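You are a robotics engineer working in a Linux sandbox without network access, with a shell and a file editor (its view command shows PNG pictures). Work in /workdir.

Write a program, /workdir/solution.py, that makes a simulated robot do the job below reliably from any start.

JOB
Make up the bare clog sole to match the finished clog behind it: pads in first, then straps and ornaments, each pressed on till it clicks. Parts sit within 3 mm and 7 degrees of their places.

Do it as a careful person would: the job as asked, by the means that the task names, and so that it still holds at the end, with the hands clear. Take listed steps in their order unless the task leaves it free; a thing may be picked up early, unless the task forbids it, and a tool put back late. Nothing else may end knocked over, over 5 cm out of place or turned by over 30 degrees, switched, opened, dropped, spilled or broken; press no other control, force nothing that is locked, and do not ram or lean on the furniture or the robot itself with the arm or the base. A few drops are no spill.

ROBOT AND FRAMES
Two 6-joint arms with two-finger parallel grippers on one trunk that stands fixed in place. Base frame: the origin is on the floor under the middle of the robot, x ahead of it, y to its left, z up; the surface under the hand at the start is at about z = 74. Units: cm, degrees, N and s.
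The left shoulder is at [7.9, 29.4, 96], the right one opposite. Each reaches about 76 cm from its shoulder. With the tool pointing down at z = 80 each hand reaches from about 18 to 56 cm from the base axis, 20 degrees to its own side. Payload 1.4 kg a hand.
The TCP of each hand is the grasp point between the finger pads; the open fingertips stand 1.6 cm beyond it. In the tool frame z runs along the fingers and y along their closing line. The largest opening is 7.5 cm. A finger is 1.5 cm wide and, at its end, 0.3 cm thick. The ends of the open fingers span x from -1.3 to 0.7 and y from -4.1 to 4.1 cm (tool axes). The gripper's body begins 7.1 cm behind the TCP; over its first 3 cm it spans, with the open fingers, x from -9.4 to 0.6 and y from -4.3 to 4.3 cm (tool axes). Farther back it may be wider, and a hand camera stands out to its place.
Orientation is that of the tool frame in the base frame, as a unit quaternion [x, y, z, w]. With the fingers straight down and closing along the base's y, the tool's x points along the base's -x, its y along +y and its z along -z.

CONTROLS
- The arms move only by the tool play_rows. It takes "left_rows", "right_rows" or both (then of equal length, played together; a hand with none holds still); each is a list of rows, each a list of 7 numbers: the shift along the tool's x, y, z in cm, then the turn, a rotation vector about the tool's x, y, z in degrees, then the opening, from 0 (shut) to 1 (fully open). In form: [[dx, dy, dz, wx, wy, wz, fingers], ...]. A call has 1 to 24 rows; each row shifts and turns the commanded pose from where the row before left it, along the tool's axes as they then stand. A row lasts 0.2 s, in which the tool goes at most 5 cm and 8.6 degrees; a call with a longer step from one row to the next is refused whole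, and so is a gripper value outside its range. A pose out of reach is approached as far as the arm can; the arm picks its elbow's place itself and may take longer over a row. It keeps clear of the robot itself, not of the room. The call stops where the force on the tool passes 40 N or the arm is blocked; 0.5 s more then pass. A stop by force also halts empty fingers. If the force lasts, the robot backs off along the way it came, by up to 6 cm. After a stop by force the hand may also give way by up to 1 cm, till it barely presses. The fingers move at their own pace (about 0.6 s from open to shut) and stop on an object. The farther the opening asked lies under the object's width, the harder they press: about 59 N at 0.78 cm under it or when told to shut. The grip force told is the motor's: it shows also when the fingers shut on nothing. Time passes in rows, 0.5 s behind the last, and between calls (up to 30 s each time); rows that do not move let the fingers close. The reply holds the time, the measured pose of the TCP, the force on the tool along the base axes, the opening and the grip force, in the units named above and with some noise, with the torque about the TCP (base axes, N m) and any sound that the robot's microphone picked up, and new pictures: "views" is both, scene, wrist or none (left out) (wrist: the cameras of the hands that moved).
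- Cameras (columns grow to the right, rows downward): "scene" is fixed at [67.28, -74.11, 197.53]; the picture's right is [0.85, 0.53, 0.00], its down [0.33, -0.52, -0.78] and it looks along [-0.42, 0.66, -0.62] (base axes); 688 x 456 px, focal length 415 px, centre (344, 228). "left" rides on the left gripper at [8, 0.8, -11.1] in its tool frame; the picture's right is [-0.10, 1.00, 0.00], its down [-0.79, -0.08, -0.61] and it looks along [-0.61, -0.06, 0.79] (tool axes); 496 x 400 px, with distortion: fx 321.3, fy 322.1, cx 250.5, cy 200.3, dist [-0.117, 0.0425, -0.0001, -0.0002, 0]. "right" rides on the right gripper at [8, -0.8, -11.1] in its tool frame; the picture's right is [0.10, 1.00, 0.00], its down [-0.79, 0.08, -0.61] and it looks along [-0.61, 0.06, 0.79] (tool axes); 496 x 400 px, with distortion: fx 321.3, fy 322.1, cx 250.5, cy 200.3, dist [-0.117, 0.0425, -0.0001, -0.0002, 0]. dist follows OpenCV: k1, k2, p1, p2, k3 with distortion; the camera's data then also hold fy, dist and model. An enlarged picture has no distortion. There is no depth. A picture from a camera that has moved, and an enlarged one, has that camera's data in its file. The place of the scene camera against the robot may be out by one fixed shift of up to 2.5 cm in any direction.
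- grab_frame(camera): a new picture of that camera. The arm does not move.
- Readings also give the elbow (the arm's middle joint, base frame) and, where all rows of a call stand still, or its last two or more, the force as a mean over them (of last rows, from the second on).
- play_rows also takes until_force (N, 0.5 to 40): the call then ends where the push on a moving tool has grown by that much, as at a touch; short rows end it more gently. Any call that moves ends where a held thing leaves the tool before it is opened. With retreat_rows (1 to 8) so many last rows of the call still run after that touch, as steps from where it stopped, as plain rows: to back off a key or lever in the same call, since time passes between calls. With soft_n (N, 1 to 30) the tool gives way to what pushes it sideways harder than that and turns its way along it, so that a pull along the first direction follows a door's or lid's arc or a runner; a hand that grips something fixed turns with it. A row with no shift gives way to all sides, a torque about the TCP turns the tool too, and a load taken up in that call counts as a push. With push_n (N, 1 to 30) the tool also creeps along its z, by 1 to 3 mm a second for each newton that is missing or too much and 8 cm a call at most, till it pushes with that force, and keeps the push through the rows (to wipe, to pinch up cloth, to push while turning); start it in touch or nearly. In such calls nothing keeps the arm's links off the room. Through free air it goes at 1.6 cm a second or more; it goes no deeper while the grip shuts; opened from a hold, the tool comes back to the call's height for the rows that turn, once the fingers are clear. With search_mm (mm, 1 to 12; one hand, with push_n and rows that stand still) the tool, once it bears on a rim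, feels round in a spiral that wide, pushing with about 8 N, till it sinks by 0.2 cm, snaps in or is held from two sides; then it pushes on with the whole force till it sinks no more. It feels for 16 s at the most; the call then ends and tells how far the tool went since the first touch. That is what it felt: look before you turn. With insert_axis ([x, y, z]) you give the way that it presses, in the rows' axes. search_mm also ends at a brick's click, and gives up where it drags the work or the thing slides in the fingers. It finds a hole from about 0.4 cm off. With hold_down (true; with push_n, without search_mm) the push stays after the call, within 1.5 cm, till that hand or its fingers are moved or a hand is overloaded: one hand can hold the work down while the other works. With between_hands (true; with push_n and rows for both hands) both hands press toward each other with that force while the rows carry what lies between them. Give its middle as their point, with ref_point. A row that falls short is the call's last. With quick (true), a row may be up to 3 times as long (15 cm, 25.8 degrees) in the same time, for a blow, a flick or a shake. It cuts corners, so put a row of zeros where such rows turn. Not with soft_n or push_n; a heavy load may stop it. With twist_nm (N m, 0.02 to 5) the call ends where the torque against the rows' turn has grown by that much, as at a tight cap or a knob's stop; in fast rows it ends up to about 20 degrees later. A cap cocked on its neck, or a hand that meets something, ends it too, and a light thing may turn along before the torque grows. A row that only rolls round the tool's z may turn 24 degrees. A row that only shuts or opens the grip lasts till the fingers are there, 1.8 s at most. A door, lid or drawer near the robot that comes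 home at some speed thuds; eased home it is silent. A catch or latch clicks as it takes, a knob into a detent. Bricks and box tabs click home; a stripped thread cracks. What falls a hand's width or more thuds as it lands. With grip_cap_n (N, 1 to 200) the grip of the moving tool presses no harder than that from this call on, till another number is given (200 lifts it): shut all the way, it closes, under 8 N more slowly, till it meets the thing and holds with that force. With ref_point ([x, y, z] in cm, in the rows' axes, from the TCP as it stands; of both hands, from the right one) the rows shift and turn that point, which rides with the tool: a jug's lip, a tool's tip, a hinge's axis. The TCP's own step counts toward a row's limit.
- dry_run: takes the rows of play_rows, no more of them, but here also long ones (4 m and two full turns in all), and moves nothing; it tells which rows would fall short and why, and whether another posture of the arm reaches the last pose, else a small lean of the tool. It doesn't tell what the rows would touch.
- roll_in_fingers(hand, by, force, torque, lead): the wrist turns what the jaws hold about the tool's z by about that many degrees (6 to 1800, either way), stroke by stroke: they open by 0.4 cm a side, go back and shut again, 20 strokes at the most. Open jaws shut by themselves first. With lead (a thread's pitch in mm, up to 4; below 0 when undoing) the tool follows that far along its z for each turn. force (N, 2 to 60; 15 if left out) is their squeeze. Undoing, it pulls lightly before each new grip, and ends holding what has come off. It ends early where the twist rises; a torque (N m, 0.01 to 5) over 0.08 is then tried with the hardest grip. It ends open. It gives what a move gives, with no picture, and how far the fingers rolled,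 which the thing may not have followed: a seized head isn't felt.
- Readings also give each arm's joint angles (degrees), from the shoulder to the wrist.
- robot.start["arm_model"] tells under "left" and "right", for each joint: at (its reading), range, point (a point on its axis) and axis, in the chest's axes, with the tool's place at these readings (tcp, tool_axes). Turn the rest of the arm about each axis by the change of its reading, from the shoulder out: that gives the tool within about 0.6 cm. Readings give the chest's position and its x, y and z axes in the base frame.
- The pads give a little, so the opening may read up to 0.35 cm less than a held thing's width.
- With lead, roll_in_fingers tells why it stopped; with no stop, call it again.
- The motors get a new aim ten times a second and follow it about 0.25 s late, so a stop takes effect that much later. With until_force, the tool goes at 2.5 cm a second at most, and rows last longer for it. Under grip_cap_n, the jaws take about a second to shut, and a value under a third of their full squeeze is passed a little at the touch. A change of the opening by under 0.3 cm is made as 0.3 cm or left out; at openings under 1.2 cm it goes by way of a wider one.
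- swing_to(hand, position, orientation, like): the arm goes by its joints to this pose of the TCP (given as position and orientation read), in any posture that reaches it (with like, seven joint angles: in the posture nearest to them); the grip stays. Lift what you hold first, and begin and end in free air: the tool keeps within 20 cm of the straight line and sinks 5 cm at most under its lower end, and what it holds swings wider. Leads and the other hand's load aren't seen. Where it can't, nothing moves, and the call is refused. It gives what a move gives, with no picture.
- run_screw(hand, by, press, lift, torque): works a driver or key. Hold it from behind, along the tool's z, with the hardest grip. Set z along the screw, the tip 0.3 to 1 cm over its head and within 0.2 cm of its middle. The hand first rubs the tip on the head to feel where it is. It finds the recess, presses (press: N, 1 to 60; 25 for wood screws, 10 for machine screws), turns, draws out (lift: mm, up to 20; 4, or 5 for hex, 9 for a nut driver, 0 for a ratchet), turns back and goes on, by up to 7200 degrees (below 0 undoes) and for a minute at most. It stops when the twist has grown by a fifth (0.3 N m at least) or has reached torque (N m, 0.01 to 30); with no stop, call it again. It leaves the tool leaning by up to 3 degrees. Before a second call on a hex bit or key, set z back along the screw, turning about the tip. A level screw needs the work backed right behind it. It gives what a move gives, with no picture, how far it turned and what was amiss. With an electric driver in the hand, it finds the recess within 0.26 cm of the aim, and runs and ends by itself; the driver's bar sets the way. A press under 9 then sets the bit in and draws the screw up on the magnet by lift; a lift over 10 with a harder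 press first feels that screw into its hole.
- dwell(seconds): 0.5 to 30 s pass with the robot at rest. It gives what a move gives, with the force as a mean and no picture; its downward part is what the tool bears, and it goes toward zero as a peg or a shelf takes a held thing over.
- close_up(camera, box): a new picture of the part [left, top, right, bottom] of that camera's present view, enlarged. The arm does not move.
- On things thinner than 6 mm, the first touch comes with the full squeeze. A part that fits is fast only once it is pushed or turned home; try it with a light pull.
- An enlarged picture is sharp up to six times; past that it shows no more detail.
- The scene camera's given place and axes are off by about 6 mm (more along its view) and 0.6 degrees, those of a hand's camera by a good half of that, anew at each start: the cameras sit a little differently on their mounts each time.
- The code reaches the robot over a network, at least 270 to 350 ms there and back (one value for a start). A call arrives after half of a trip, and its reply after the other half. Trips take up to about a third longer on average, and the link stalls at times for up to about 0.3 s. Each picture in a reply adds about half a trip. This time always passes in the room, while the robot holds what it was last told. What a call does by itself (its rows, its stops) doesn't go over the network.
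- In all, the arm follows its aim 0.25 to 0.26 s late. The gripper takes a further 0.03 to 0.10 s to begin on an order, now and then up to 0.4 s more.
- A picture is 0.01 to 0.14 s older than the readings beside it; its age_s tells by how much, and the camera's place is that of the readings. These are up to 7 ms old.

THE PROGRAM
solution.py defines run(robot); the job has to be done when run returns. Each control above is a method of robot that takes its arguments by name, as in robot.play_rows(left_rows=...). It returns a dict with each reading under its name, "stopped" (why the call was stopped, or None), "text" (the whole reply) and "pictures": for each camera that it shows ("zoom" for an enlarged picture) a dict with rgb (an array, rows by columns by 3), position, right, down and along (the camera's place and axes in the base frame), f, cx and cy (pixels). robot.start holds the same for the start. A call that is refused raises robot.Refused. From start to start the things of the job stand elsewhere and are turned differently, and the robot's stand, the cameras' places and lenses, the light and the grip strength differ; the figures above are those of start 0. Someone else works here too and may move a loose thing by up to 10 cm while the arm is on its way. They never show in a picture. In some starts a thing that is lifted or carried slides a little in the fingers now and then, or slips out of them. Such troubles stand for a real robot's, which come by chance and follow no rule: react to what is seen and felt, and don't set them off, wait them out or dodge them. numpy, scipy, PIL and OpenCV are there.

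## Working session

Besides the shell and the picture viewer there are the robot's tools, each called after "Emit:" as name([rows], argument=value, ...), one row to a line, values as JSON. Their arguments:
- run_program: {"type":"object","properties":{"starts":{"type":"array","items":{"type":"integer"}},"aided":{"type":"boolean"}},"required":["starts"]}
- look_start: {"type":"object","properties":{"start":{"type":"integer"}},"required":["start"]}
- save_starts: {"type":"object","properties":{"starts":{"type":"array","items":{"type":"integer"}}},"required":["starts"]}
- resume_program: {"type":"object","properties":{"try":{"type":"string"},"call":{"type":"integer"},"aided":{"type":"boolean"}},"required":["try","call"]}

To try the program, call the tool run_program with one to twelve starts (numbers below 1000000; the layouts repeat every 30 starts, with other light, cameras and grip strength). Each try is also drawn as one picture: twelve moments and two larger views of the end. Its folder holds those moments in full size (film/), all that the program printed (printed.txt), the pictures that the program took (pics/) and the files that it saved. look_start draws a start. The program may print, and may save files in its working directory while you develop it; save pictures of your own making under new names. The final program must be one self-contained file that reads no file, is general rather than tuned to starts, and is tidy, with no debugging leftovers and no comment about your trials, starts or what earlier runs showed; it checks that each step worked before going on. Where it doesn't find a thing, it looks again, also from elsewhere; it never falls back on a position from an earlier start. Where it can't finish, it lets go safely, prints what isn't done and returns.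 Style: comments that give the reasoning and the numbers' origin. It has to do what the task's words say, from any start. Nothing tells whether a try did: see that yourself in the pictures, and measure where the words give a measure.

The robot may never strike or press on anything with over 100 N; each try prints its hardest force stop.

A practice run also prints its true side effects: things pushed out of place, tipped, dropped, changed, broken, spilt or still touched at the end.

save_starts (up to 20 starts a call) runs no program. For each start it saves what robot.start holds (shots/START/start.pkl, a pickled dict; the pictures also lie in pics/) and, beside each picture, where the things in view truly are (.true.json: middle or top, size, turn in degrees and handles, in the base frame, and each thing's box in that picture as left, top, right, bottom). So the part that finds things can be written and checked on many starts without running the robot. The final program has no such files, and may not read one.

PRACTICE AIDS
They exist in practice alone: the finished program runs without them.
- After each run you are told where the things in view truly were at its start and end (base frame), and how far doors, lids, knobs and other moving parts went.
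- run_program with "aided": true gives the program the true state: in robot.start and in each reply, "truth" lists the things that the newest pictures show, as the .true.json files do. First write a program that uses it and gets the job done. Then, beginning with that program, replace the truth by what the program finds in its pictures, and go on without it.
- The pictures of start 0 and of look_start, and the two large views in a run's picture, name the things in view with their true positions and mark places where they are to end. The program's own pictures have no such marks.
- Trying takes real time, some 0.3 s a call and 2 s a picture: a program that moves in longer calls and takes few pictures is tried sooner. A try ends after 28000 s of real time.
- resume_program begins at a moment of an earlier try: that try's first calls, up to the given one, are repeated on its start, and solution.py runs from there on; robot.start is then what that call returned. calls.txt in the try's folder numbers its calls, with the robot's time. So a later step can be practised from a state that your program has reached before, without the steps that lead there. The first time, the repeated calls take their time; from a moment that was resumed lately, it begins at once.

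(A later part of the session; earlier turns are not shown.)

Emit:
run_program(starts=[259,253,261,247,240,241,242,243,245,251,256,265], aided=false)

```text
start 259: the program ran to its end; ended at 1002 s after 669 calls; force stops 0; side effects: none; picture: runs/048_start259/film.png
truly, at the start (base frame, cm): bare clog sole middle [53.9, 8.4, 75.7], turned -86.0 degrees; round clog pad middle [51.4, -9.2, 74.4], turned -116.0 degrees; long clog pad middle [65.2, 3.1, 74.4], turned -80.0 degrees; yellow clog strap middle [61.7, 26.2, 76.2], turned -94.0 degrees; brass ornament middle [42.1, 3.2, 74.4], turned -84.0 degrees; red clog strap middle [61.4, 39.3, 76.8], turned -81.0 degrees; flower ornament middle [41.6, -7.5, 74.4], turned -78.0 degrees; blue clog strap middle [42.9, 21.1, 77.4], turned -125.0 degrees; brass ornament middle [45.2, -12.1, 74.4], turned -122.0 degrees; red tape gun middle [55.7, 54.2, 76.9], turned 5.0 degrees; small brown carton right bottom flap middle [44.1, 74.5, 74.4], turned to -0.0 degrees (shut 90.0, open 0.0); small brown carton back bottom flap middle [43.7, 78.0, 75.1], turned to 0.0 degrees (shut 90.0, open 0.0); knob rose middle [54.3, -42.0, 74.4], turned -90.0 degrees
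truly, at the end (base frame, cm): bare clog sole middle [53.9, 8.3, 75.7], turned -86.0 degrees; round clog pad middle [53.4, 16.3, 77.2], turned -87.0 degrees; long clog pad middle [54.3, 3.1, 77.2], turned -85.0 degrees; yellow clog strap middle [54.7, -0.2, 78.6], turned -86.0 degrees; brass ornament middle [53.8, 7.3, 83.1], turned -73.0 degrees; red clog strap middle [54.3, 3.6, 79.2], turned -86.0 degrees; flower ornament middle [54.3, 3.6, 81.9], turned -27.0 degrees; blue clog strap middle [53.8, 7.3, 79.8], turned -87.0 degrees; brass ornament middle [54.7, -0.2, 80.8], turned -103.0 degrees; knob rose middle [54.3, -42.0, 74.4], turned -90.0 degrees; keyhole shield middle [53.8, -48.0, 74.4], turned -90.0 degrees; latch follower middle [54.3, -54.2, 75.1], turned -90.0 degrees; red tape gun middle [55.7, 54.2, 76.9], turned 5.0 degrees; latch bolt middle [60.4, -49.3, 74.9], turned -90.0 degrees
truly, parts that move: small brown carton right bottom flap turns from 90 (shut) to 0 (open) degrees: -0 at the start, -0 to -0 on the way, -0 at the end; small brown carton back bottom flap turns from 90 (shut) to 0 (open) degrees: 0 at the start, 0 to 0 on the way, 0 at the end; small brown carton back top flap turns from 90 (shut) to 0 (open) degrees: 0 at the start, 0 to 0 on the way, 0 at the end; small brown carton back wall turns from 90 (shut) to 0 (open) degrees: 178 at the start, 178 to 178 on the way, 178 at the end
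[669] The clog is made up.
[669] cpu 45

start 253: the program ran to its end; ended at 1163 s after 808 calls; force stops 0; side effects: none; picture: runs/048_start253/film.png
truly, at the start (base frame, cm): bare clog sole middle [59.3, 7.9, 75.7], turned -94.0 degrees; round clog pad middle [65.2, -9.7, 74.4], turned -74.0 degrees; long clog pad middle [50.9, -17.4, 74.4], turned -85.0 degrees; yellow clog strap middle [57.4, 27.1, 76.2], turned -114.0 degrees; brass ornament middle [45.6, -3.2, 74.4], turned 110.0 degrees; red clog strap middle [72.0, 26.2, 76.8], turned -79.0 degrees; flower ornament middle [42.6, -13.5, 74.4], turned -58.0 degrees; blue clog strap middle [47.3, 31.8, 77.4], turned -105.0 degrees; brass ornament middle [43.6, -8.6, 74.4], turned -120.0 degrees; red tape gun middle [55.7, 49.2, 76.9], turned 5.0 degrees; small brown carton right bottom flap middle [44.1, 69.5, 74.4], turned to -0.0 degrees (shut 90.0, open 0.0); small brown carton back bottom flap middle [43.7, 73.0, 75.1], turned to 0.0 degrees (shut 90.0, open 0.0); small brown carton right wall middle [52.3, 69.5, 74.4], turned to 2.0 degrees (shut 90.0, open 0.0); small brown carton back wall middle [52.3, 73.0, 75.1], turned to 178.0 degrees (shut 90.0, open 0.0)
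truly, at the end (base frame, cm): bare clog sole middle [59.2, 7.9, 75.7], turned -94.0 degrees; round clog pad middle [59.6, 16.0, 77.2], turned 84.0 degrees; long clog pad middle [59.0, 2.8, 77.2], turned -94.0 degrees; yellow clog strap middle [58.8, -0.7, 78.6], turned -93.0 degrees; brass ornament middle [59.0, 6.9, 83.1], turned 121.0 degrees; red clog strap middle [58.9, 3.1, 79.2], turned -94.0 degrees; flower ornament middle [58.9, 3.1, 81.9], turned -34.0 degrees; blue clog strap middle [59.0, 6.9, 79.8], turned -94.0 degrees; brass ornament middle [58.8, -0.7, 80.8], turned -137.0 degrees; keyhole shield middle [53.8, -53.0, 74.4], turned -90.0 degrees; red tape gun middle [55.7, 49.2, 76.9], turned 5.0 degrees; latch follower middle [54.3, -59.2, 75.1], turned -90.0 degrees; small brown carton right bottom flap middle [44.1, 69.5, 74.4], turned to -0.0 degrees (shut 90.0, open 0.0); small brown carton back bottom flap middle [43.7, 73.0, 75.1], turned to 0.0 degrees (shut 90.0, open 0.0); latch bolt middle [60.4, -54.3, 74.9], turned -90.0 degrees
truly, parts that move: small brown carton right bottom flap turns from 90 (shut) to 0 (open) degrees: -0 at the start, -0 to -0 on the way, -0 at the end; small brown carton back bottom flap turns from 90 (shut) to 0 (open) degrees: 0 at the start, 0 to 0 on the way, 0 at the end; small brown carton right wall turns from 90 (shut) to 0 (open) degrees: 2 at the start, 2 to 2 on the way, 2 at the end; small brown carton back wall turns from 90 (shut) to 0 (open) degrees: 178 at the start, 178 to 178 on the way, 178 at the end; small brown carton right top flap turns from 90 (shut) to 0 (open) degrees: -0 at the start, -0 to -0 on the way, -0 at the end; small brown carton back top flap turns from 90 (shut) to 0 (open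) degrees: 0 at the start, 0 to 0 on the way, 0 at the end
[115] The long pad: it was not where it had been seen.
[808] The clog is made up.
[808] cpu 41

start 261: the program ran to its end; ended at 1206 s after 795 calls; force stops 0; side effects: none; picture: runs/048_start261/film.png
truly, at the start (base frame, cm): bare clog sole middle [59.3, 18.1, 75.7], turned -107.0 degrees; round clog pad middle [64.6, -2.9, 74.4], turned -121.0 degrees; long clog pad middle [52.6, -9.5, 74.4], turned -90.0 degrees; yellow clog strap middle [68.0, 36.1, 76.2], turned -79.0 degrees; brass ornament middle [47.7, 8.1, 74.4], turned -52.0 degrees; red clog strap middle [63.1, 43.9, 76.8], turned -87.0 degrees; flower ornament middle [39.4, -4.6, 74.4], turned -92.0 degrees; blue clog strap middle [50.3, 40.7, 77.4], turned -100.0 degrees; brass ornament middle [47.0, -10.5, 74.4], turned -68.0 degrees; knob rose middle [54.3, -37.0, 74.4], turned -90.0 degrees; keyhole shield middle [53.8, -43.0, 74.4], turned -90.0 degrees
truly, at the end (base frame, cm): bare clog sole middle [59.3, 18.1, 75.7], turned -107.0 degrees; round clog pad middle [61.5, 25.8, 77.2], turned -107.0 degrees; long clog pad middle [58.1, 13.1, 77.2], turned -107.0 degrees; yellow clog strap middle [57.1, 9.8, 78.6], turned -107.0 degrees; brass ornament middle [58.9, 17.2, 83.1], turned -18.0 degrees; red clog strap middle [58.0, 13.5, 79.2], turned -107.0 degrees; flower ornament middle [58.0, 13.5, 81.9], turned 73.0 degrees; blue clog strap middle [58.9, 17.2, 79.8], turned -107.0 degrees; brass ornament middle [57.1, 9.8, 80.8], turned -42.0 degrees; keyhole shield middle [53.8, -43.0, 74.4], turned -90.0 degrees; latch follower middle [54.3, -49.2, 75.1], turned -90.0 degrees; knob rose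 middle [54.3, -37.0, 74.4], turned -90.0 degrees; latch bolt middle [60.4, -44.3, 74.9], turned -90.0 degrees; red tape gun middle [55.7, 59.2, 76.9], turned 5.0 degrees
truly, parts that move: small brown carton back top flap turns from 90 (shut) to 0 (open) degrees: 0 at the start, 0 to 0 on the way, 0 at the end; small brown carton back wall turns from 90 (shut) to 0 (open) degrees: 178 at the start, 178 to 178 on the way, 178 at the end; small brown carton back bottom flap turns from 90 (shut) to 0 (open) degrees: 0 at the start, 0 to 0 on the way, 0 at the end
[795] The clog is made up.
[795] cpu 41

start 247: the program ran to its end; ended at 1182 s after 773 calls; force stops 0; side effects: none; picture: runs/048_start247/film.png
truly, at the start (base frame, cm): bare clog sole middle [57.9, 6.9, 75.7], turned -112.0 degrees; round clog pad middle [59.1, -18.4, 74.4], turned -152.0 degrees; long clog pad middle [41.0, -4.9, 74.4], turned -115.0 degrees; yellow clog strap middle [58.4, 24.7, 76.2], turned -91.0 degrees; brass ornament middle [45.5, 2.4, 74.4], turned -55.0 degrees; red clog strap middle [60.1, 35.1, 76.8], turned -63.0 degrees; flower ornament middle [40.2, -11.9, 74.4], turned 3.0 degrees; blue clog strap middle [47.1, 27.1, 75.0], turned 105.0 degrees; brass ornament middle [38.9, -16.8, 74.4], turned -71.0 degrees; knob rose middle [54.3, -47.0, 74.4], turned -90.0 degrees; keyhole shield middle [53.8, -53.0, 74.4], turned -90.0 degrees
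truly, at the end (base frame, cm): bare clog sole middle [57.8, 6.9, 75.7], turned -112.0 degrees; round clog pad middle [60.8, 14.3, 77.3], turned -112.0 degrees; long clog pad middle [56.1, 2.0, 77.3], turned -112.0 degrees; yellow clog strap middle [54.8, -1.2, 78.6], turned -112.0 degrees; brass ornament middle [57.3, 6.0, 83.1], turned -24.0 degrees; red clog strap middle [56.1, 2.4, 79.2], turned -112.0 degrees; flower ornament middle [56.1, 2.4, 81.9], turned -52.0 degrees; blue clog strap middle [57.3, 6.0, 79.8], turned 68.0 degrees; brass ornament middle [54.8, -1.2, 80.8], turned -50.0 degrees; knob rose middle [54.3, -47.0, 74.4], turned -90.0 degrees; red tape gun middle [55.7, 49.2, 76.9], turned 5.0 degrees; keyhole shield middle [53.8, -53.0, 74.4], turned -90.0 degrees; latch follower middle [54.3, -59.2, 75.1], turned -90.0 degrees; small brown carton back bottom flap middle [43.7, 73.0, 75.1], turned to 0.0 degrees (shut 90.0, open 0.0); latch bolt middle [60.4, -54.3, 74.9], turned -90.0 degrees
truly, parts that move: small brown carton back bottom flap turns from 90 (shut) to 0 (open) degrees: 0 at the start, 0 to 0 on the way, 0 at the end; small brown carton right bottom flap turns from 90 (shut) to 0 (open) degrees: -0 at the start, -0 to -0 on the way, -0 at the end; small brown carton right wall turns from 90 (shut) to 0 (open) degrees: 2 at the start, 2 to 2 on the way, 2 at the end; small brown carton back wall turns from 90 (shut) to 0 (open) degrees: 178 at the start, 178 to 178 on the way, 178 at the end; small brown carton right top flap turns from 90 (shut) to 0 (open) degrees: -0 at the start, -0 to -0 on the way, -0 at the end; small brown carton back top flap turns from 90 (shut) to 0 (open) degrees: 0 at the start, 0 to 0 on the way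, 0 at the end
[444] The blue strap: the arm was stopped on its way.
[445] The blue strap: the arm was stopped on its way.
[446] The blue strap: the arm was stopped on its way.
[447] The blue strap: the arm was stopped on its way.
[448] The blue strap: the arm was stopped on its way.
[773] The clog is made up.
[773] cpu 42

start 240: the program ran to its end; ended at 1115 s after 701 calls; force stops 0; side effects: none; picture: runs/048_start240/film.png
truly, at the start (base frame, cm): bare clog sole middle [45.8, 13.5, 75.7], turned -10.0 degrees; round clog pad middle [58.7, -0.8, 74.4], turned -137.0 degrees; long clog pad middle [46.4, -9.4, 74.4], turned -95.0 degrees; yellow clog strap middle [55.4, 28.0, 76.2], turned -60.0 degrees; brass ornament middle [43.0, 3.9, 74.4], turned -127.0 degrees; red clog strap middle [44.7, 34.5, 76.8], turned -86.0 degrees; flower ornament middle [37.0, 2.9, 74.4], turned -54.0 degrees; blue clog strap middle [41.3, 27.6, 77.4], turned -69.0 degrees; brass ornament middle [39.5, -7.8, 74.4], turned -108.0 degrees; knob rose middle [49.3, -37.0, 74.4], turned -90.0 degrees; keyhole shield middle [48.8, -43.0, 74.4], turned -90.0 degrees; finished clog middle [72.8, 15.5, 82.8], turned -90.0 degrees; pattern riser middle [72.8, 15.5, 76.0], turned -90.0 degrees
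truly, at the end (base frame, cm): bare clog sole middle [45.8, 13.5, 75.7], turned -9.0 degrees; round clog pad middle [37.8, 14.6, 77.2], turned 170.0 degrees; long clog pad middle [51.0, 12.8, 77.2], turned 171.0 degrees; yellow clog strap middle [54.3, 12.4, 78.6], turned 170.0 degrees; brass ornament middle [46.8, 13.2, 83.1], turned -130.0 degrees; red clog strap middle [50.6, 12.8, 79.2], turned 171.0 degrees; flower ornament middle [50.6, 12.8, 81.9], turned -9.0 degrees; blue clog strap middle [46.8, 13.2, 79.8], turned 171.0 degrees; brass ornament middle [54.3, 12.4, 80.8], turned -55.0 degrees; keyhole shield middle [48.8, -43.0, 74.4], turned -90.0 degrees; knob rose middle [49.3, -37.0, 74.4], turned -90.0 degrees; latch bolt middle [55.4, -44.3, 74.9], turned -90.0 degrees; red tape gun middle [50.7, 59.2, 76.9], turned 5.0 degrees; dead bolt middle [61.3, -45.8, 75.2], turned -90.0 degrees
[244] The round pad: it was not where it had been seen.
[701] The clog is made up.
[701] cpu 40

start 241: the program ran to its end; ended at 940 s after 605 calls; force stops 0; side effects: none; picture: runs/048_start241/film.png
truly, at the start (base frame, cm): bare clog sole middle [47.3, 17.7, 75.7], turned 84.0 degrees; round clog pad middle [37.1, 7.6, 74.4], turned -87.0 degrees; long clog pad middle [30.4, 4.1, 74.4], turned -77.0 degrees; yellow clog strap middle [58.3, 35.0, 76.2], turned -113.0 degrees; brass ornament middle [30.7, 18.0, 74.4], turned -82.0 degrees; red clog strap middle [49.7, 43.5, 76.8], turned -51.0 degrees; flower ornament middle [41.3, 1.1, 74.4], turned 4.0 degrees; blue clog strap middle [37.7, 37.7, 77.4], turned -121.0 degrees; brass ornament middle [36.1, 0.5, 74.4], turned -118.0 degrees; finished clog middle [67.8,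 15.5, 82.8], turned -90.0 degrees; knob rose middle [44.3, -37.0, 74.4], turned -90.0 degrees; red tape gun middle [45.7, 59.2, 76.9], turned 5.0 degrees; pattern riser middle [67.8, 15.5, 76.0], turned -90.0 degrees
truly, at the end (base frame, cm): bare clog sole middle [47.3, 17.7, 75.7], turned 84.0 degrees; round clog pad middle [46.7, 9.9, 77.2], turned -96.0 degrees; long clog pad middle [47.7, 22.9, 77.2], turned -96.0 degrees; yellow clog strap middle [47.9, 26.3, 78.6], turned -96.0 degrees; brass ornament middle [47.9, 26.3, 80.8], turned 3.0 degrees; red clog strap middle [47.7, 22.5, 79.2], turned -96.0 degrees; flower ornament middle [47.7, 22.5, 81.9], turned 84.0 degrees; blue clog strap middle [47.5, 18.7, 79.8], turned -96.0 degrees; brass ornament middle [47.5, 18.7, 83.1], turned -128.0 degrees; keyhole shield middle [43.8, -43.0, 74.4], turned -90.0 degrees; knob rose middle [44.3, -37.0, 74.4], turned -90.0 degrees; latch follower middle [44.3, -49.2, 75.1], turned -90.0 degrees; latch bolt middle [50.4, -44.3, 74.9], turned -90.0 degrees; red tape gun middle [45.7, 59.2, 76.9], turned 5.0 degrees; dead bolt middle [56.3, -45.8, 75.2], turned -90.0 degrees; snib slide middle [62.0, -38.7, 75.0], turned -90.0 degrees
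truly, parts that move: small brown carton back top flap turns from 90 (shut) to 0 (open) degrees: 0 at the start, 0 to 0 on the way, 0 at the end; small brown carton back wall turns from 90 (shut) to 0 (open) degrees: 178 at the start, 178 to 178 on the way, 178 at the end; small brown carton back bottom flap turns from 90 (shut) to 0 (open) degrees: 0 at the start, 0 to 0 on the way, 0 at the end; small brown carton right top flap turns from 90 (shut) to 0 (open) degrees: -0 at the start, -0 to -0 on the way, -0 at the end; small brown carton right wall turns from 90 (shut) to 0 (open) degrees: 2 at the start, 2 to 2 on the way, 2 at the end
[605] The clog is made up.
[605] cpu 26

start 242: the program ran to its end; ended at 1290 s after 780 calls; force stops 0; side effects: none; picture: runs/048_start242/film.png
truly, at the start (base frame, cm): bare clog sole middle [51.8, 14.2, 75.7], turned -95.0 degrees; round clog pad middle [46.9, -5.7, 74.4], turned -81.0 degrees; long clog pad middle [40.2, -3.3, 74.4], turned 89.0 degrees; yellow clog strap middle [54.7, 33.4, 75.0], turned -125.0 degrees; brass ornament middle [41.0, 15.6, 74.4], turned -118.0 degrees; red clog strap middle [44.4, 43.6, 75.0], turned 112.0 degrees; flower ornament middle [39.2, 5.7, 74.4], turned -68.0 degrees; blue clog strap middle [35.2, 36.0, 77.4], turned -82.0 degrees; brass ornament middle [29.7, -11.1, 74.4], turned -75.0 degrees; knob rose middle [44.3, -37.0, 74.4], turned -90.0 degrees; keyhole shield middle [43.8, -43.0, 74.4], turned -90.0 degrees; finished clog middle [67.8, 15.5, 82.8], turned -90.0 degrees; latch bolt middle [50.4, -44.3, 74.9], turned -90.0 degrees
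truly, at the end (base frame, cm): bare clog sole middle [51.8, 14.2, 75.7], turned -95.0 degrees; round clog pad middle [52.2, 22.2, 77.2], turned -95.0 degrees; long clog pad middle [51.7, 8.9, 77.2], turned -95.0 degrees; yellow clog strap middle [51.4, 5.6, 78.6], turned 85.0 degrees; brass ornament middle [51.6, 13.2, 83.1], turned -152.0 degrees; red clog strap middle [51.5, 9.4, 79.2], turned 85.0 degrees; flower ornament middle [51.5, 9.4, 81.9], turned 85.0 degrees; blue clog strap middle [51.6, 13.2, 79.8], turned -95.0 degrees; brass ornament middle [51.4, 5.6, 80.8], turned -77.0 degrees; keyhole shield middle [43.8, -43.0, 74.4], turned -90.0 degrees; latch follower middle [44.3, -49.2, 75.1], turned -90.0 degrees; knob rose middle [44.3, -37.0, 74.4], turned -90.0 degrees; latch bolt middle [50.4, -44.3, 74.9], turned -90.0 degrees; red tape gun middle [45.7, 59.2, 76.9], turned 5.0 degrees; dead bolt middle [56.3, -45.8, 75.2], turned -90.0 degrees; snib slide middle [62.0, -38.7, 75.0], turned -90.0 degrees
truly, parts that move: small brown carton right bottom flap turns from 90 (shut) to 0 (open) degrees: -0 at the start, -0 to -0 on the way, -0 at the end
[415] The red strap: it is out of reach.
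[457] The red strap: it is out of reach.
[780] The clog is made up.
[780] cpu 50

start 243: the program ran to its end; ended at 903 s after 592 calls; force stops 0; side effects: none; picture: runs/048_start243/film.png
truly, at the start (base frame, cm): bare clog sole middle [49.9, 17.8, 75.7], turned -83.0 degrees; round clog pad middle [56.8, -7.8, 74.4], turned -98.0 degrees; long clog pad middle [45.8, 0.1, 74.4], turned -92.0 degrees; yellow clog strap middle [54.4, 34.9, 76.2], turned -85.0 degrees; brass ornament middle [34.2, 9.1, 74.4], turned -104.0 degrees; red clog strap middle [52.9, 44.4, 76.8], turned -85.0 degrees; flower ornament middle [35.0, -0.1, 74.4], turned -67.0 degrees; blue clog strap middle [35.2, 25.7, 77.4], turned -87.0 degrees; brass ornament middle [47.9, -8.9, 74.4], turned -80.0 degrees; red tape gun middle [50.7, 59.2, 76.9], turned 5.0 degrees; knob rose middle [49.3, -37.0, 74.4], turned -90.0 degrees; small brown carton right bottom flap middle [39.1, 79.5, 74.4], turned to -0.0 degrees (shut 90.0, open 0.0); small brown carton back bottom flap middle [38.7, 83.0, 75.1], turned to 0.0 degrees (shut 90.0, open 0.0); small brown carton right wall middle [47.3, 79.5, 74.4], turned to 2.0 degrees (shut 90.0, open 0.0)
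truly, at the end (base frame, cm): bare clog sole middle [49.9, 17.8, 75.7], turned -83.0 degrees; round clog pad middle [48.9, 25.7, 77.2], turned -82.0 degrees; long clog pad middle [50.8, 12.7, 77.2], turned -83.0 degrees; yellow clog strap middle [51.2, 9.3, 78.6], turned -83.0 degrees; brass ornament middle [49.9, 16.8, 83.1], turned -155.0 degrees; red clog strap middle [50.6, 13.0, 79.2], turned -83.0 degrees; flower ornament middle [50.6, 13.0, 81.9], turned -143.0 degrees; blue clog strap middle [49.9, 16.8, 79.8], turned -83.0 degrees; brass ornament middle [51.2, 9.3, 80.8], turned -99.0 degrees; keyhole shield middle [48.8, -43.0, 74.4], turned -90.0 degrees; knob rose middle [49.3, -37.0, 74.4], turned -90.0 degrees; latch follower middle [49.3, -49.2, 75.1], turned -90.0 degrees; latch bolt middle [55.4, -44.2, 74.9], turned -90.0 degrees; red tape gun middle [50.7, 59.2, 76.9], turned 5.0 degrees; dead bolt middle [61.3, -45.7, 75.2], turned -90.0 degrees
truly, parts that move: small brown carton right bottom flap turns from 90 (shut) to 0 (open) degrees: -0 at the start, -0 to -0 on the way, -0 at the end; small brown carton back bottom flap turns from 90 (shut) to 0 (open) degrees: 0 at the start, 0 to 0 on the way, 0 at the end; small brown carton right wall turns from 90 (shut) to 0 (open) degrees: 2 at the start, 2 to 2 on the way, 2 at the end; small brown carton back wall turns from 90 (shut) to 0 (open) degrees: 178 at the start, 178 to 178 on the way, 178 at the end; small brown carton back top flap turns from 90 (shut) to 0 (open) degrees: 0 at the start, 0 to 0 on the way, 0 at the end
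[592] The clog is made up.
[592] cpu 28

start 245: the program ran to its end; ended at 1209 s after 743 calls; force stops 0; side effects: none; picture: runs/048_start245/film.png
truly, at the start (base frame, cm): bare clog sole middle [33.5, 7.1, 75.7], turned -100.0 degrees; round clog pad middle [39.4, -16.9, 74.4], turned -47.0 degrees; long clog pad middle [30.1, -15.8, 74.4], turned -89.0 degrees; yellow clog strap middle [38.6, 27.3, 75.0], turned 106.0 degrees; brass ornament middle [21.3, 4.7, 74.4], turned -118.0 degrees; red clog strap middle [41.5, 33.9, 76.8], turned -86.0 degrees; flower ornament middle [24.3, -16.1, 74.4], turned -87.0 degrees; blue clog strap middle [22.3, 26.5, 77.4], turned -80.0 degrees; brass ornament middle [22.8, -8.2, 74.4], turned 177.0 degrees; finished clog middle [57.8, 5.5, 82.8], turned -90.0 degrees; pattern riser middle [57.8, 5.5, 76.0], turned -90.0 degrees
truly, at the end (base frame, cm): bare clog sole middle [33.4, 7.1, 75.7], turned -100.0 degrees; round clog pad middle [34.7, 15.1, 77.2], turned 82.0 degrees; long clog pad middle [32.8, 1.9, 77.2], turned -100.0 degrees; yellow clog strap middle [32.2, -1.4, 78.6], turned 80.0 degrees; brass ornament middle [33.1, 6.1, 83.1], turned -144.0 degrees; red clog strap middle [32.7, 2.3, 79.2], turned -100.0 degrees; flower ornament middle [32.7, 2.3, 81.9], turned -100.0 degrees; blue clog strap middle [33.1, 6.1, 79.8], turned -100.0 degrees; brass ornament middle [32.2, -1.4, 80.8], turned -176.0 degrees; knob rose middle [34.3, -47.0, 74.4], turned -90.0 degrees; red tape gun middle [35.5, 49.2, 76.9], turned 5.0 degrees; keyhole shield middle [33.8, -53.0, 74.4], turned -90.0 degrees; latch bolt middle [40.4, -54.3, 74.9], turned -90.0 degrees; latch follower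 middle [34.3, -59.2, 75.1], turned -90.0 degrees; dead bolt middle [46.3, -55.8, 75.2], turned -90.0 degrees; snib slide middle [52.0, -48.7, 75.0], turned -90.0 degrees
truly, parts that move: small brown carton back bottom flap turns from 90 (shut) to 0 (open) degrees: 0 at the start, 0 to 0 on the way, 0 at the end; small brown carton back wall turns from 90 (shut) to 0 (open) degrees: 178 at the start, 178 to 178 on the way, 178 at the end; small brown carton back top flap turns from 90 (shut) to 0 (open) degrees: 0 at the start, 0 to 0 on the way, 0 at the end; small brown carton right bottom flap turns from 90 (shut) to 0 (open) degrees: -0 at the start, -0 to -0 on the way, -0 at the end; small brown carton right wall turns from 90 (shut) to 0 (open) degrees: 2 at the start, 2 to 2 on the way, 2 at the end; small brown carton right top flap turns from 90 (shut) to 0 (open) degrees: -0 at the start, -0 to -0 on the way, -0 at the end
[285] The yellow strap: it was not where it had been seen.
[316] The yellow strap: a straight move is out of reach.
[324] The yellow strap: it was not where it had been seen.
[378] The yellow strap: the way down is no longer free.
[743] The clog is made up.
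[743] cpu 41

start 251: the program ran to its end; ended at 1052 s after 661 calls; force stops 0; side effects: none; picture: runs/048_start251/film.png
truly, at the start (base frame, cm): bare clog sole middle [42.7, 10.8, 75.7], turned -85.0 degrees; round clog pad middle [55.2, 2.6, 74.4], turned -104.0 degrees; long clog pad middle [42.4, -8.5, 74.4], turned -100.0 degrees; yellow clog strap middle [56.5, 22.7, 75.0], turned 85.0 degrees; brass ornament middle [27.8, 12.0, 74.4], turned -83.0 degrees; red clog strap middle [62.3, 35.1, 76.8], turned -60.0 degrees; flower ornament middle [31.5, -12.9, 74.4], turned 58.0 degrees; blue clog strap middle [40.4, 26.5, 77.4], turned -91.0 degrees; brass ornament middle [42.5, -16.9, 74.4], turned -87.0 degrees; red tape gun middle [45.7, 54.2, 76.9], turned 5.0 degrees; small brown carton right bottom flap middle [34.1, 74.5, 74.4], turned to -0.0 degrees (shut 90.0, open 0.0); knob rose middle [44.3, -42.0, 74.4], turned -90.0 degrees; small brown carton back bottom flap middle [33.7, 78.0, 75.1], turned to 0.0 degrees (shut 90.0, open 0.0); small brown carton right wall middle [42.3, 74.5, 74.4], turned to 2.0 degrees (shut 90.0, open 0.0); small brown carton back wall middle [42.3, 78.0, 75.1], turned to 178.0 degrees (shut 90.0, open 0.0)
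truly, at the end (base frame, cm): bare clog sole middle [42.6, 10.9, 75.7], turned -85.0 degrees; round clog pad middle [41.8, 18.8, 77.2], turned -84.0 degrees; long clog pad middle [43.3, 5.8, 77.2], turned -85.0 degrees; yellow clog strap middle [43.7, 2.3, 78.6], turned -85.0 degrees; brass ornament middle [43.7, 2.3, 80.8], turned -130.0 degrees; red clog strap middle [43.2, 6.1, 79.2], turned -85.0 degrees; flower ornament middle [43.2, 6.1, 81.9], turned 95.0 degrees; blue clog strap middle [42.6, 9.8, 79.8], turned -85.0 degrees; brass ornament middle [42.6, 9.8, 83.1], turned -50.0 degrees; knob rose middle [44.3, -42.0, 74.4], turned -90.0 degrees; keyhole shield middle [43.8, -48.0, 74.4], turned -90.0 degrees; latch follower middle [44.3, -54.2, 75.1], turned -90.0 degrees; red tape gun middle [45.7, 54.2, 76.9], turned 5.0 degrees; latch bolt middle [50.4, -49.3, 74.9], turned -90.0 degrees; dead bolt middle [56.3, -50.8, 75.2], turned -90.0 degrees; small brown carton back bottom flap middle [33.7, 78.0, 75.1], turned to 0.0 degrees (shut 90.0, open 0.0)
truly, parts that move: small brown carton right bottom flap turns from 90 (shut) to 0 (open) degrees: -0 at the start, -0 to -0 on the way, -0 at the end; small brown carton back bottom flap turns from 90 (shut) to 0 (open) degrees: 0 at the start, 0 to 0 on the way, 0 at the end; small brown carton right wall turns from 90 (shut) to 0 (open) degrees: 2 at the start, 2 to 2 on the way, 2 at the end; small brown carton back wall turns from 90 (shut) to 0 (open) degrees: 178 at the start, 178 to 178 on the way, 178 at the end; small brown carton right top flap turns from 90 (shut) to 0 (open) degrees: -0 at the start, -0 to -0 on the way, -0 at the end; small brown carton back top flap turns from 90 (shut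) to 0 (open) degrees: 0 at the start, 0 to 0 on the way, 0 at the end
[489] The flower ornament: it was not where it had been seen.
[526] The flower ornament: it is out of reach.
[661] The clog is made up.
[661] cpu 34

start 256: the program ran to its end; ended at 1078 s after 687 calls; force stops 0; side effects: none; picture: runs/048_start256/film.png
truly, at the start (base frame, cm): bare clog sole middle [36.0, 7.2, 75.7], turned -74.0 degrees; round clog pad middle [38.9, -16.4, 74.4], turned -89.0 degrees; long clog pad middle [30.3, -17.5, 74.4], turned -71.0 degrees; yellow clog strap middle [40.2, 28.7, 76.2], turned -75.0 degrees; red clog strap middle [52.6, 30.4, 76.8], turned -84.0 degrees; flower ornament middle [32.3, -10.8, 74.4], turned -91.0 degrees; blue clog strap middle [25.6, 27.4, 75.0], turned -102.0 degrees; knob rose middle [34.3, -47.0, 74.4], turned -90.0 degrees; finished clog middle [57.8, 5.5, 82.8], turned -90.0 degrees; pattern riser middle [57.8, 5.5, 76.0], turned -90.0 degrees; latch bolt middle [40.4, -54.3, 74.9], turned -90.0 degrees; snib slide middle [52.0, -48.7, 75.0], turned -90.0 degrees; dead bolt middle [46.3, -55.8, 75.2], turned -90.0 degrees; latch follower middle [34.3, -59.2, 75.1], turned -90.0 degrees; thumb nut middle [57.8, -50.0, 74.6], turned -90.0 degrees
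truly, at the end (base frame, cm): bare clog sole middle [36.0, 7.2, 75.7], turned -74.0 degrees; round clog pad middle [33.5, 14.9, 77.2], turned -76.0 degrees; long clog pad middle [37.5, 2.3, 77.2], turned -74.0 degrees; yellow clog strap middle [38.6, -1.0, 78.6], turned -74.0 degrees; brass ornament middle [36.1, 6.2, 83.1], turned 165.0 degrees; red clog strap middle [37.4, 2.6, 79.2], turned -74.0 degrees; flower ornament middle [37.4, 2.6, 81.9], turned -14.0 degrees; blue clog strap middle [36.1, 6.2, 79.8], turned 106.0 degrees; brass ornament middle [38.6, -1.0, 80.8], turned -90.0 degrees; knob rose middle [34.3, -47.0, 74.4], turned -90.0 degrees; red tape gun middle [35.7, 49.2, 76.9], turned 5.0 degrees; keyhole shield middle [33.8, -53.0, 74.4], turned -90.0 degrees; latch follower middle [34.3, -59.2, 75.1], turned -90.0 degrees; latch bolt middle [40.4, -54.3, 74.9], turned -90.0 degrees; dead bolt middle [46.3, -55.8, 75.2], turned -90.0 degrees; snib slide middle [52.0, -48.7, 75.0], turned -90.0 degrees
truly, parts that move: small brown carton back bottom flap turns from 90 (shut) to 0 (open) degrees: 0 at the start, 0 to 0 on the way, 0 at the end; small brown carton back wall turns from 90 (shut) to 0 (open) degrees: 178 at the start, 178 to 178 on the way, 178 at the end; small brown carton back top flap turns from 90 (shut) to 0 (open) degrees: 0 at the start, 0 to 0 on the way, 0 at the end; small brown carton right bottom flap turns from 90 (shut) to 0 (open) degrees: -0 at the start, -0 to -0 on the way, -0 at the end; small brown carton right wall turns from 90 (shut) to 0 (open) degrees: 2 at the start, 2 to 2 on the way, 2 at the end; small brown carton right top flap turns from 90 (shut) to 0 (open) degrees: -0 at the start, -0 to -0 on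 the way, -0 at the end
[72] The long pad: it was not where it had been seen.
[687] The clog is made up.
[687] cpu 37

start 265: the program ran to its end; ended at 1123 s after 738 calls; force stops 1, the hardest at 44 N; side effects: none; picture: runs/048_start265/film.png
truly, at the start (base frame, cm): bare clog sole middle [54.0, 14.7, 75.7], turned -84.0 degrees; round clog pad middle [65.7, 4.4, 74.4], turned -115.0 degrees; long clog pad middle [52.5, -3.9, 74.4], turned -103.0 degrees; yellow clog strap middle [57.1, 31.2, 76.2], turned -77.0 degrees; brass ornament middle [42.9, 15.0, 74.4], turned -93.0 degrees; red clog strap middle [58.7, 43.2, 75.0], turned -38.0 degrees; flower ornament middle [43.3, 3.5, 74.4], turned -112.0 degrees; blue clog strap middle [44.8, 32.7, 77.4], turned -118.0 degrees; brass ornament middle [50.2, -12.2, 74.4], turned -62.0 degrees; knob rose middle [54.3, -37.0, 74.4], turned -90.0 degrees
truly, at the end (base frame, cm): bare clog sole middle [54.0, 14.6, 75.7], turned -84.0 degrees; round clog pad middle [53.0, 22.6, 77.2], turned 97.0 degrees; long clog pad middle [54.6, 9.4, 77.2], turned -83.0 degrees; yellow clog strap middle [55.2, 6.1, 78.6], turned -83.0 degrees; brass ornament middle [53.9, 13.6, 83.1], turned 96.0 degrees; red clog strap middle [54.6, 9.9, 79.2], turned -83.0 degrees; flower ornament middle [54.6, 9.9, 81.9], turned -144.0 degrees; blue clog strap middle [53.9, 13.6, 79.8], turned -84.0 degrees; brass ornament middle [55.2, 6.1, 80.8], turned 36.0 degrees; keyhole shield middle [53.8, -43.0, 74.4], turned -90.0 degrees; latch follower middle [54.3, -49.2, 75.1], turned -90.0 degrees; knob rose middle [54.3, -37.0, 74.4], turned -90.0 degrees; red tape gun middle [55.7, 59.2, 76.9],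 turned 5.0 degrees; latch bolt middle [60.4, -44.3, 74.9], turned -90.0 degrees
truly, parts that move: small brown carton back wall turns from 90 (shut) to 0 (open) degrees: 178 at the start, 178 to 178 on the way, 178 at the end; small brown carton back top flap turns from 90 (shut) to 0 (open) degrees: 0 at the start, 0 to 0 on the way, 0 at the end; small brown carton back bottom flap turns from 90 (shut) to 0 (open) degrees: 0 at the start, 0 to 0 on the way, 0 at the end; small brown carton right top flap turns from 90 (shut) to 0 (open) degrees: -0 at the start, -0 to -0 on the way, -0 at the end; small brown carton right wall turns from 90 (shut) to 0 (open) degrees: 2 at the start, 2 to 2 on the way, 2 at the end; small brown carton right bottom flap turns from 90 (shut) to 0 (open) degrees: -0 at the start, -0 to -0 on the way, -0 at the end
[738] The clog is made up.
[738] cpu 50
```

```bash
cd /workdir && ls && cat build.sh && wc -l src/*.py && diff -r src src_048 && echo same
```

```text
__pycache__
ba.pkl
build.sh
cal.pkl
dev.py
devlib.py
dryrows.pkl
e.py
e1.py
ed.py
exp.py
hooks.py
j.pkl
k.pkl
kin.py
lead.pkl
lib.py
mont.py
orn.pkl
pics
probe.py
raw.py
replay.py
runs
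shots
sight
sm.sh
solution.py
solution_036.py
src
src_021
src_024
src_026
src_028
src_030
src_033
src_034
src_036
src_048
start0
straps.pkl
t1.py
t10.py
t11.py
t12.py
t13.py
t14.py
t15.py
t16.py
t17.py
t18.py
t19.py
t2.py
t20.py
t21.py
t22.py
t23.py
t24.py
t25.py
t26.py
t27.py
t28.py
t29.py
t3.py
t30.py
t31.py
t32.py
t33.py
t34.py
t35.py
t36.py
t37.py
t38.py
t39.py
t4.py
t40.py
t41.py
t42.py
t43.py
t44.py
t45.py
t46.py
t47.py
t48.py
t49.py
t5.py
t50.py
t51.py
t52.py
t53.py
t54.py
t55.py
t56.py
t57.py
t58.py
t59.py
t6.py
t60.py
t61.py
t62.py
t63.py
t64.py
t65.py
t66.py
t67.py
t68.py
t69.py
t7.py
t70.py
t71.py
t72.py
t73.py
t74.py
t75.py
t76.py
t77.py
t78.py
t8.py
t80.py
t81.py
t82.py
t83.py
t84.py
t85.py
t9.py
tab.py
tp.py
tp2.py
tp3.py
tp4.py
tr.py
u.py
v
x1.py
x10.py
x11.py
x12.py
x2.py
x20.py
x3.py
x4.py
x5.py
x6.py
#!/bin/sh
# ./build.sh -> final program ; ./build.sh dev -> with logging harness
cd /workdir
if [ "$1" = dev ]; then cat src/*.py dev.py hooks.py > solution.py; else cat src/*.py > solution.py; fi
python3 -m py_compile solution.py
   118 src/a_base.py
   259 src/b_vision.py
   206 src/c_models.py
   419 src/d_arm.py
   126 src/e_find.py
   309 src/f_plan.py
   262 src/g_survey.py
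   415 src/h_job.py
  2114 total
same
```

```bash
cd /workdir && cat sm.sh; ls tries 2>/dev/null | tail -20; ls -d */ | head -50
```

```text
#!/bin/sh
# short summary of runs
for r in "$@"; do echo "== $r"; grep -E "STRAIN|calib|PATTERN|MOVE|PRINT|IN |PRESS|TOUCH|LIFT|MEASURE|GONE|EXC|missing|TEXT" runs/$r/log.txt | grep -v "heard: snap" | sed -E 's/ [0-9]+s\]/]/; s/scores.*vs/vs/; s/ornament//; s/ +/ /g' | cut -c1-150; done
__pycache__/
pics/
runs/
shots/
sight/
src/
src_021/
src_024/
src_026/
src_028/
src_030/
src_033/
src_034/
src_036/
src_048/
start0/
v/
```

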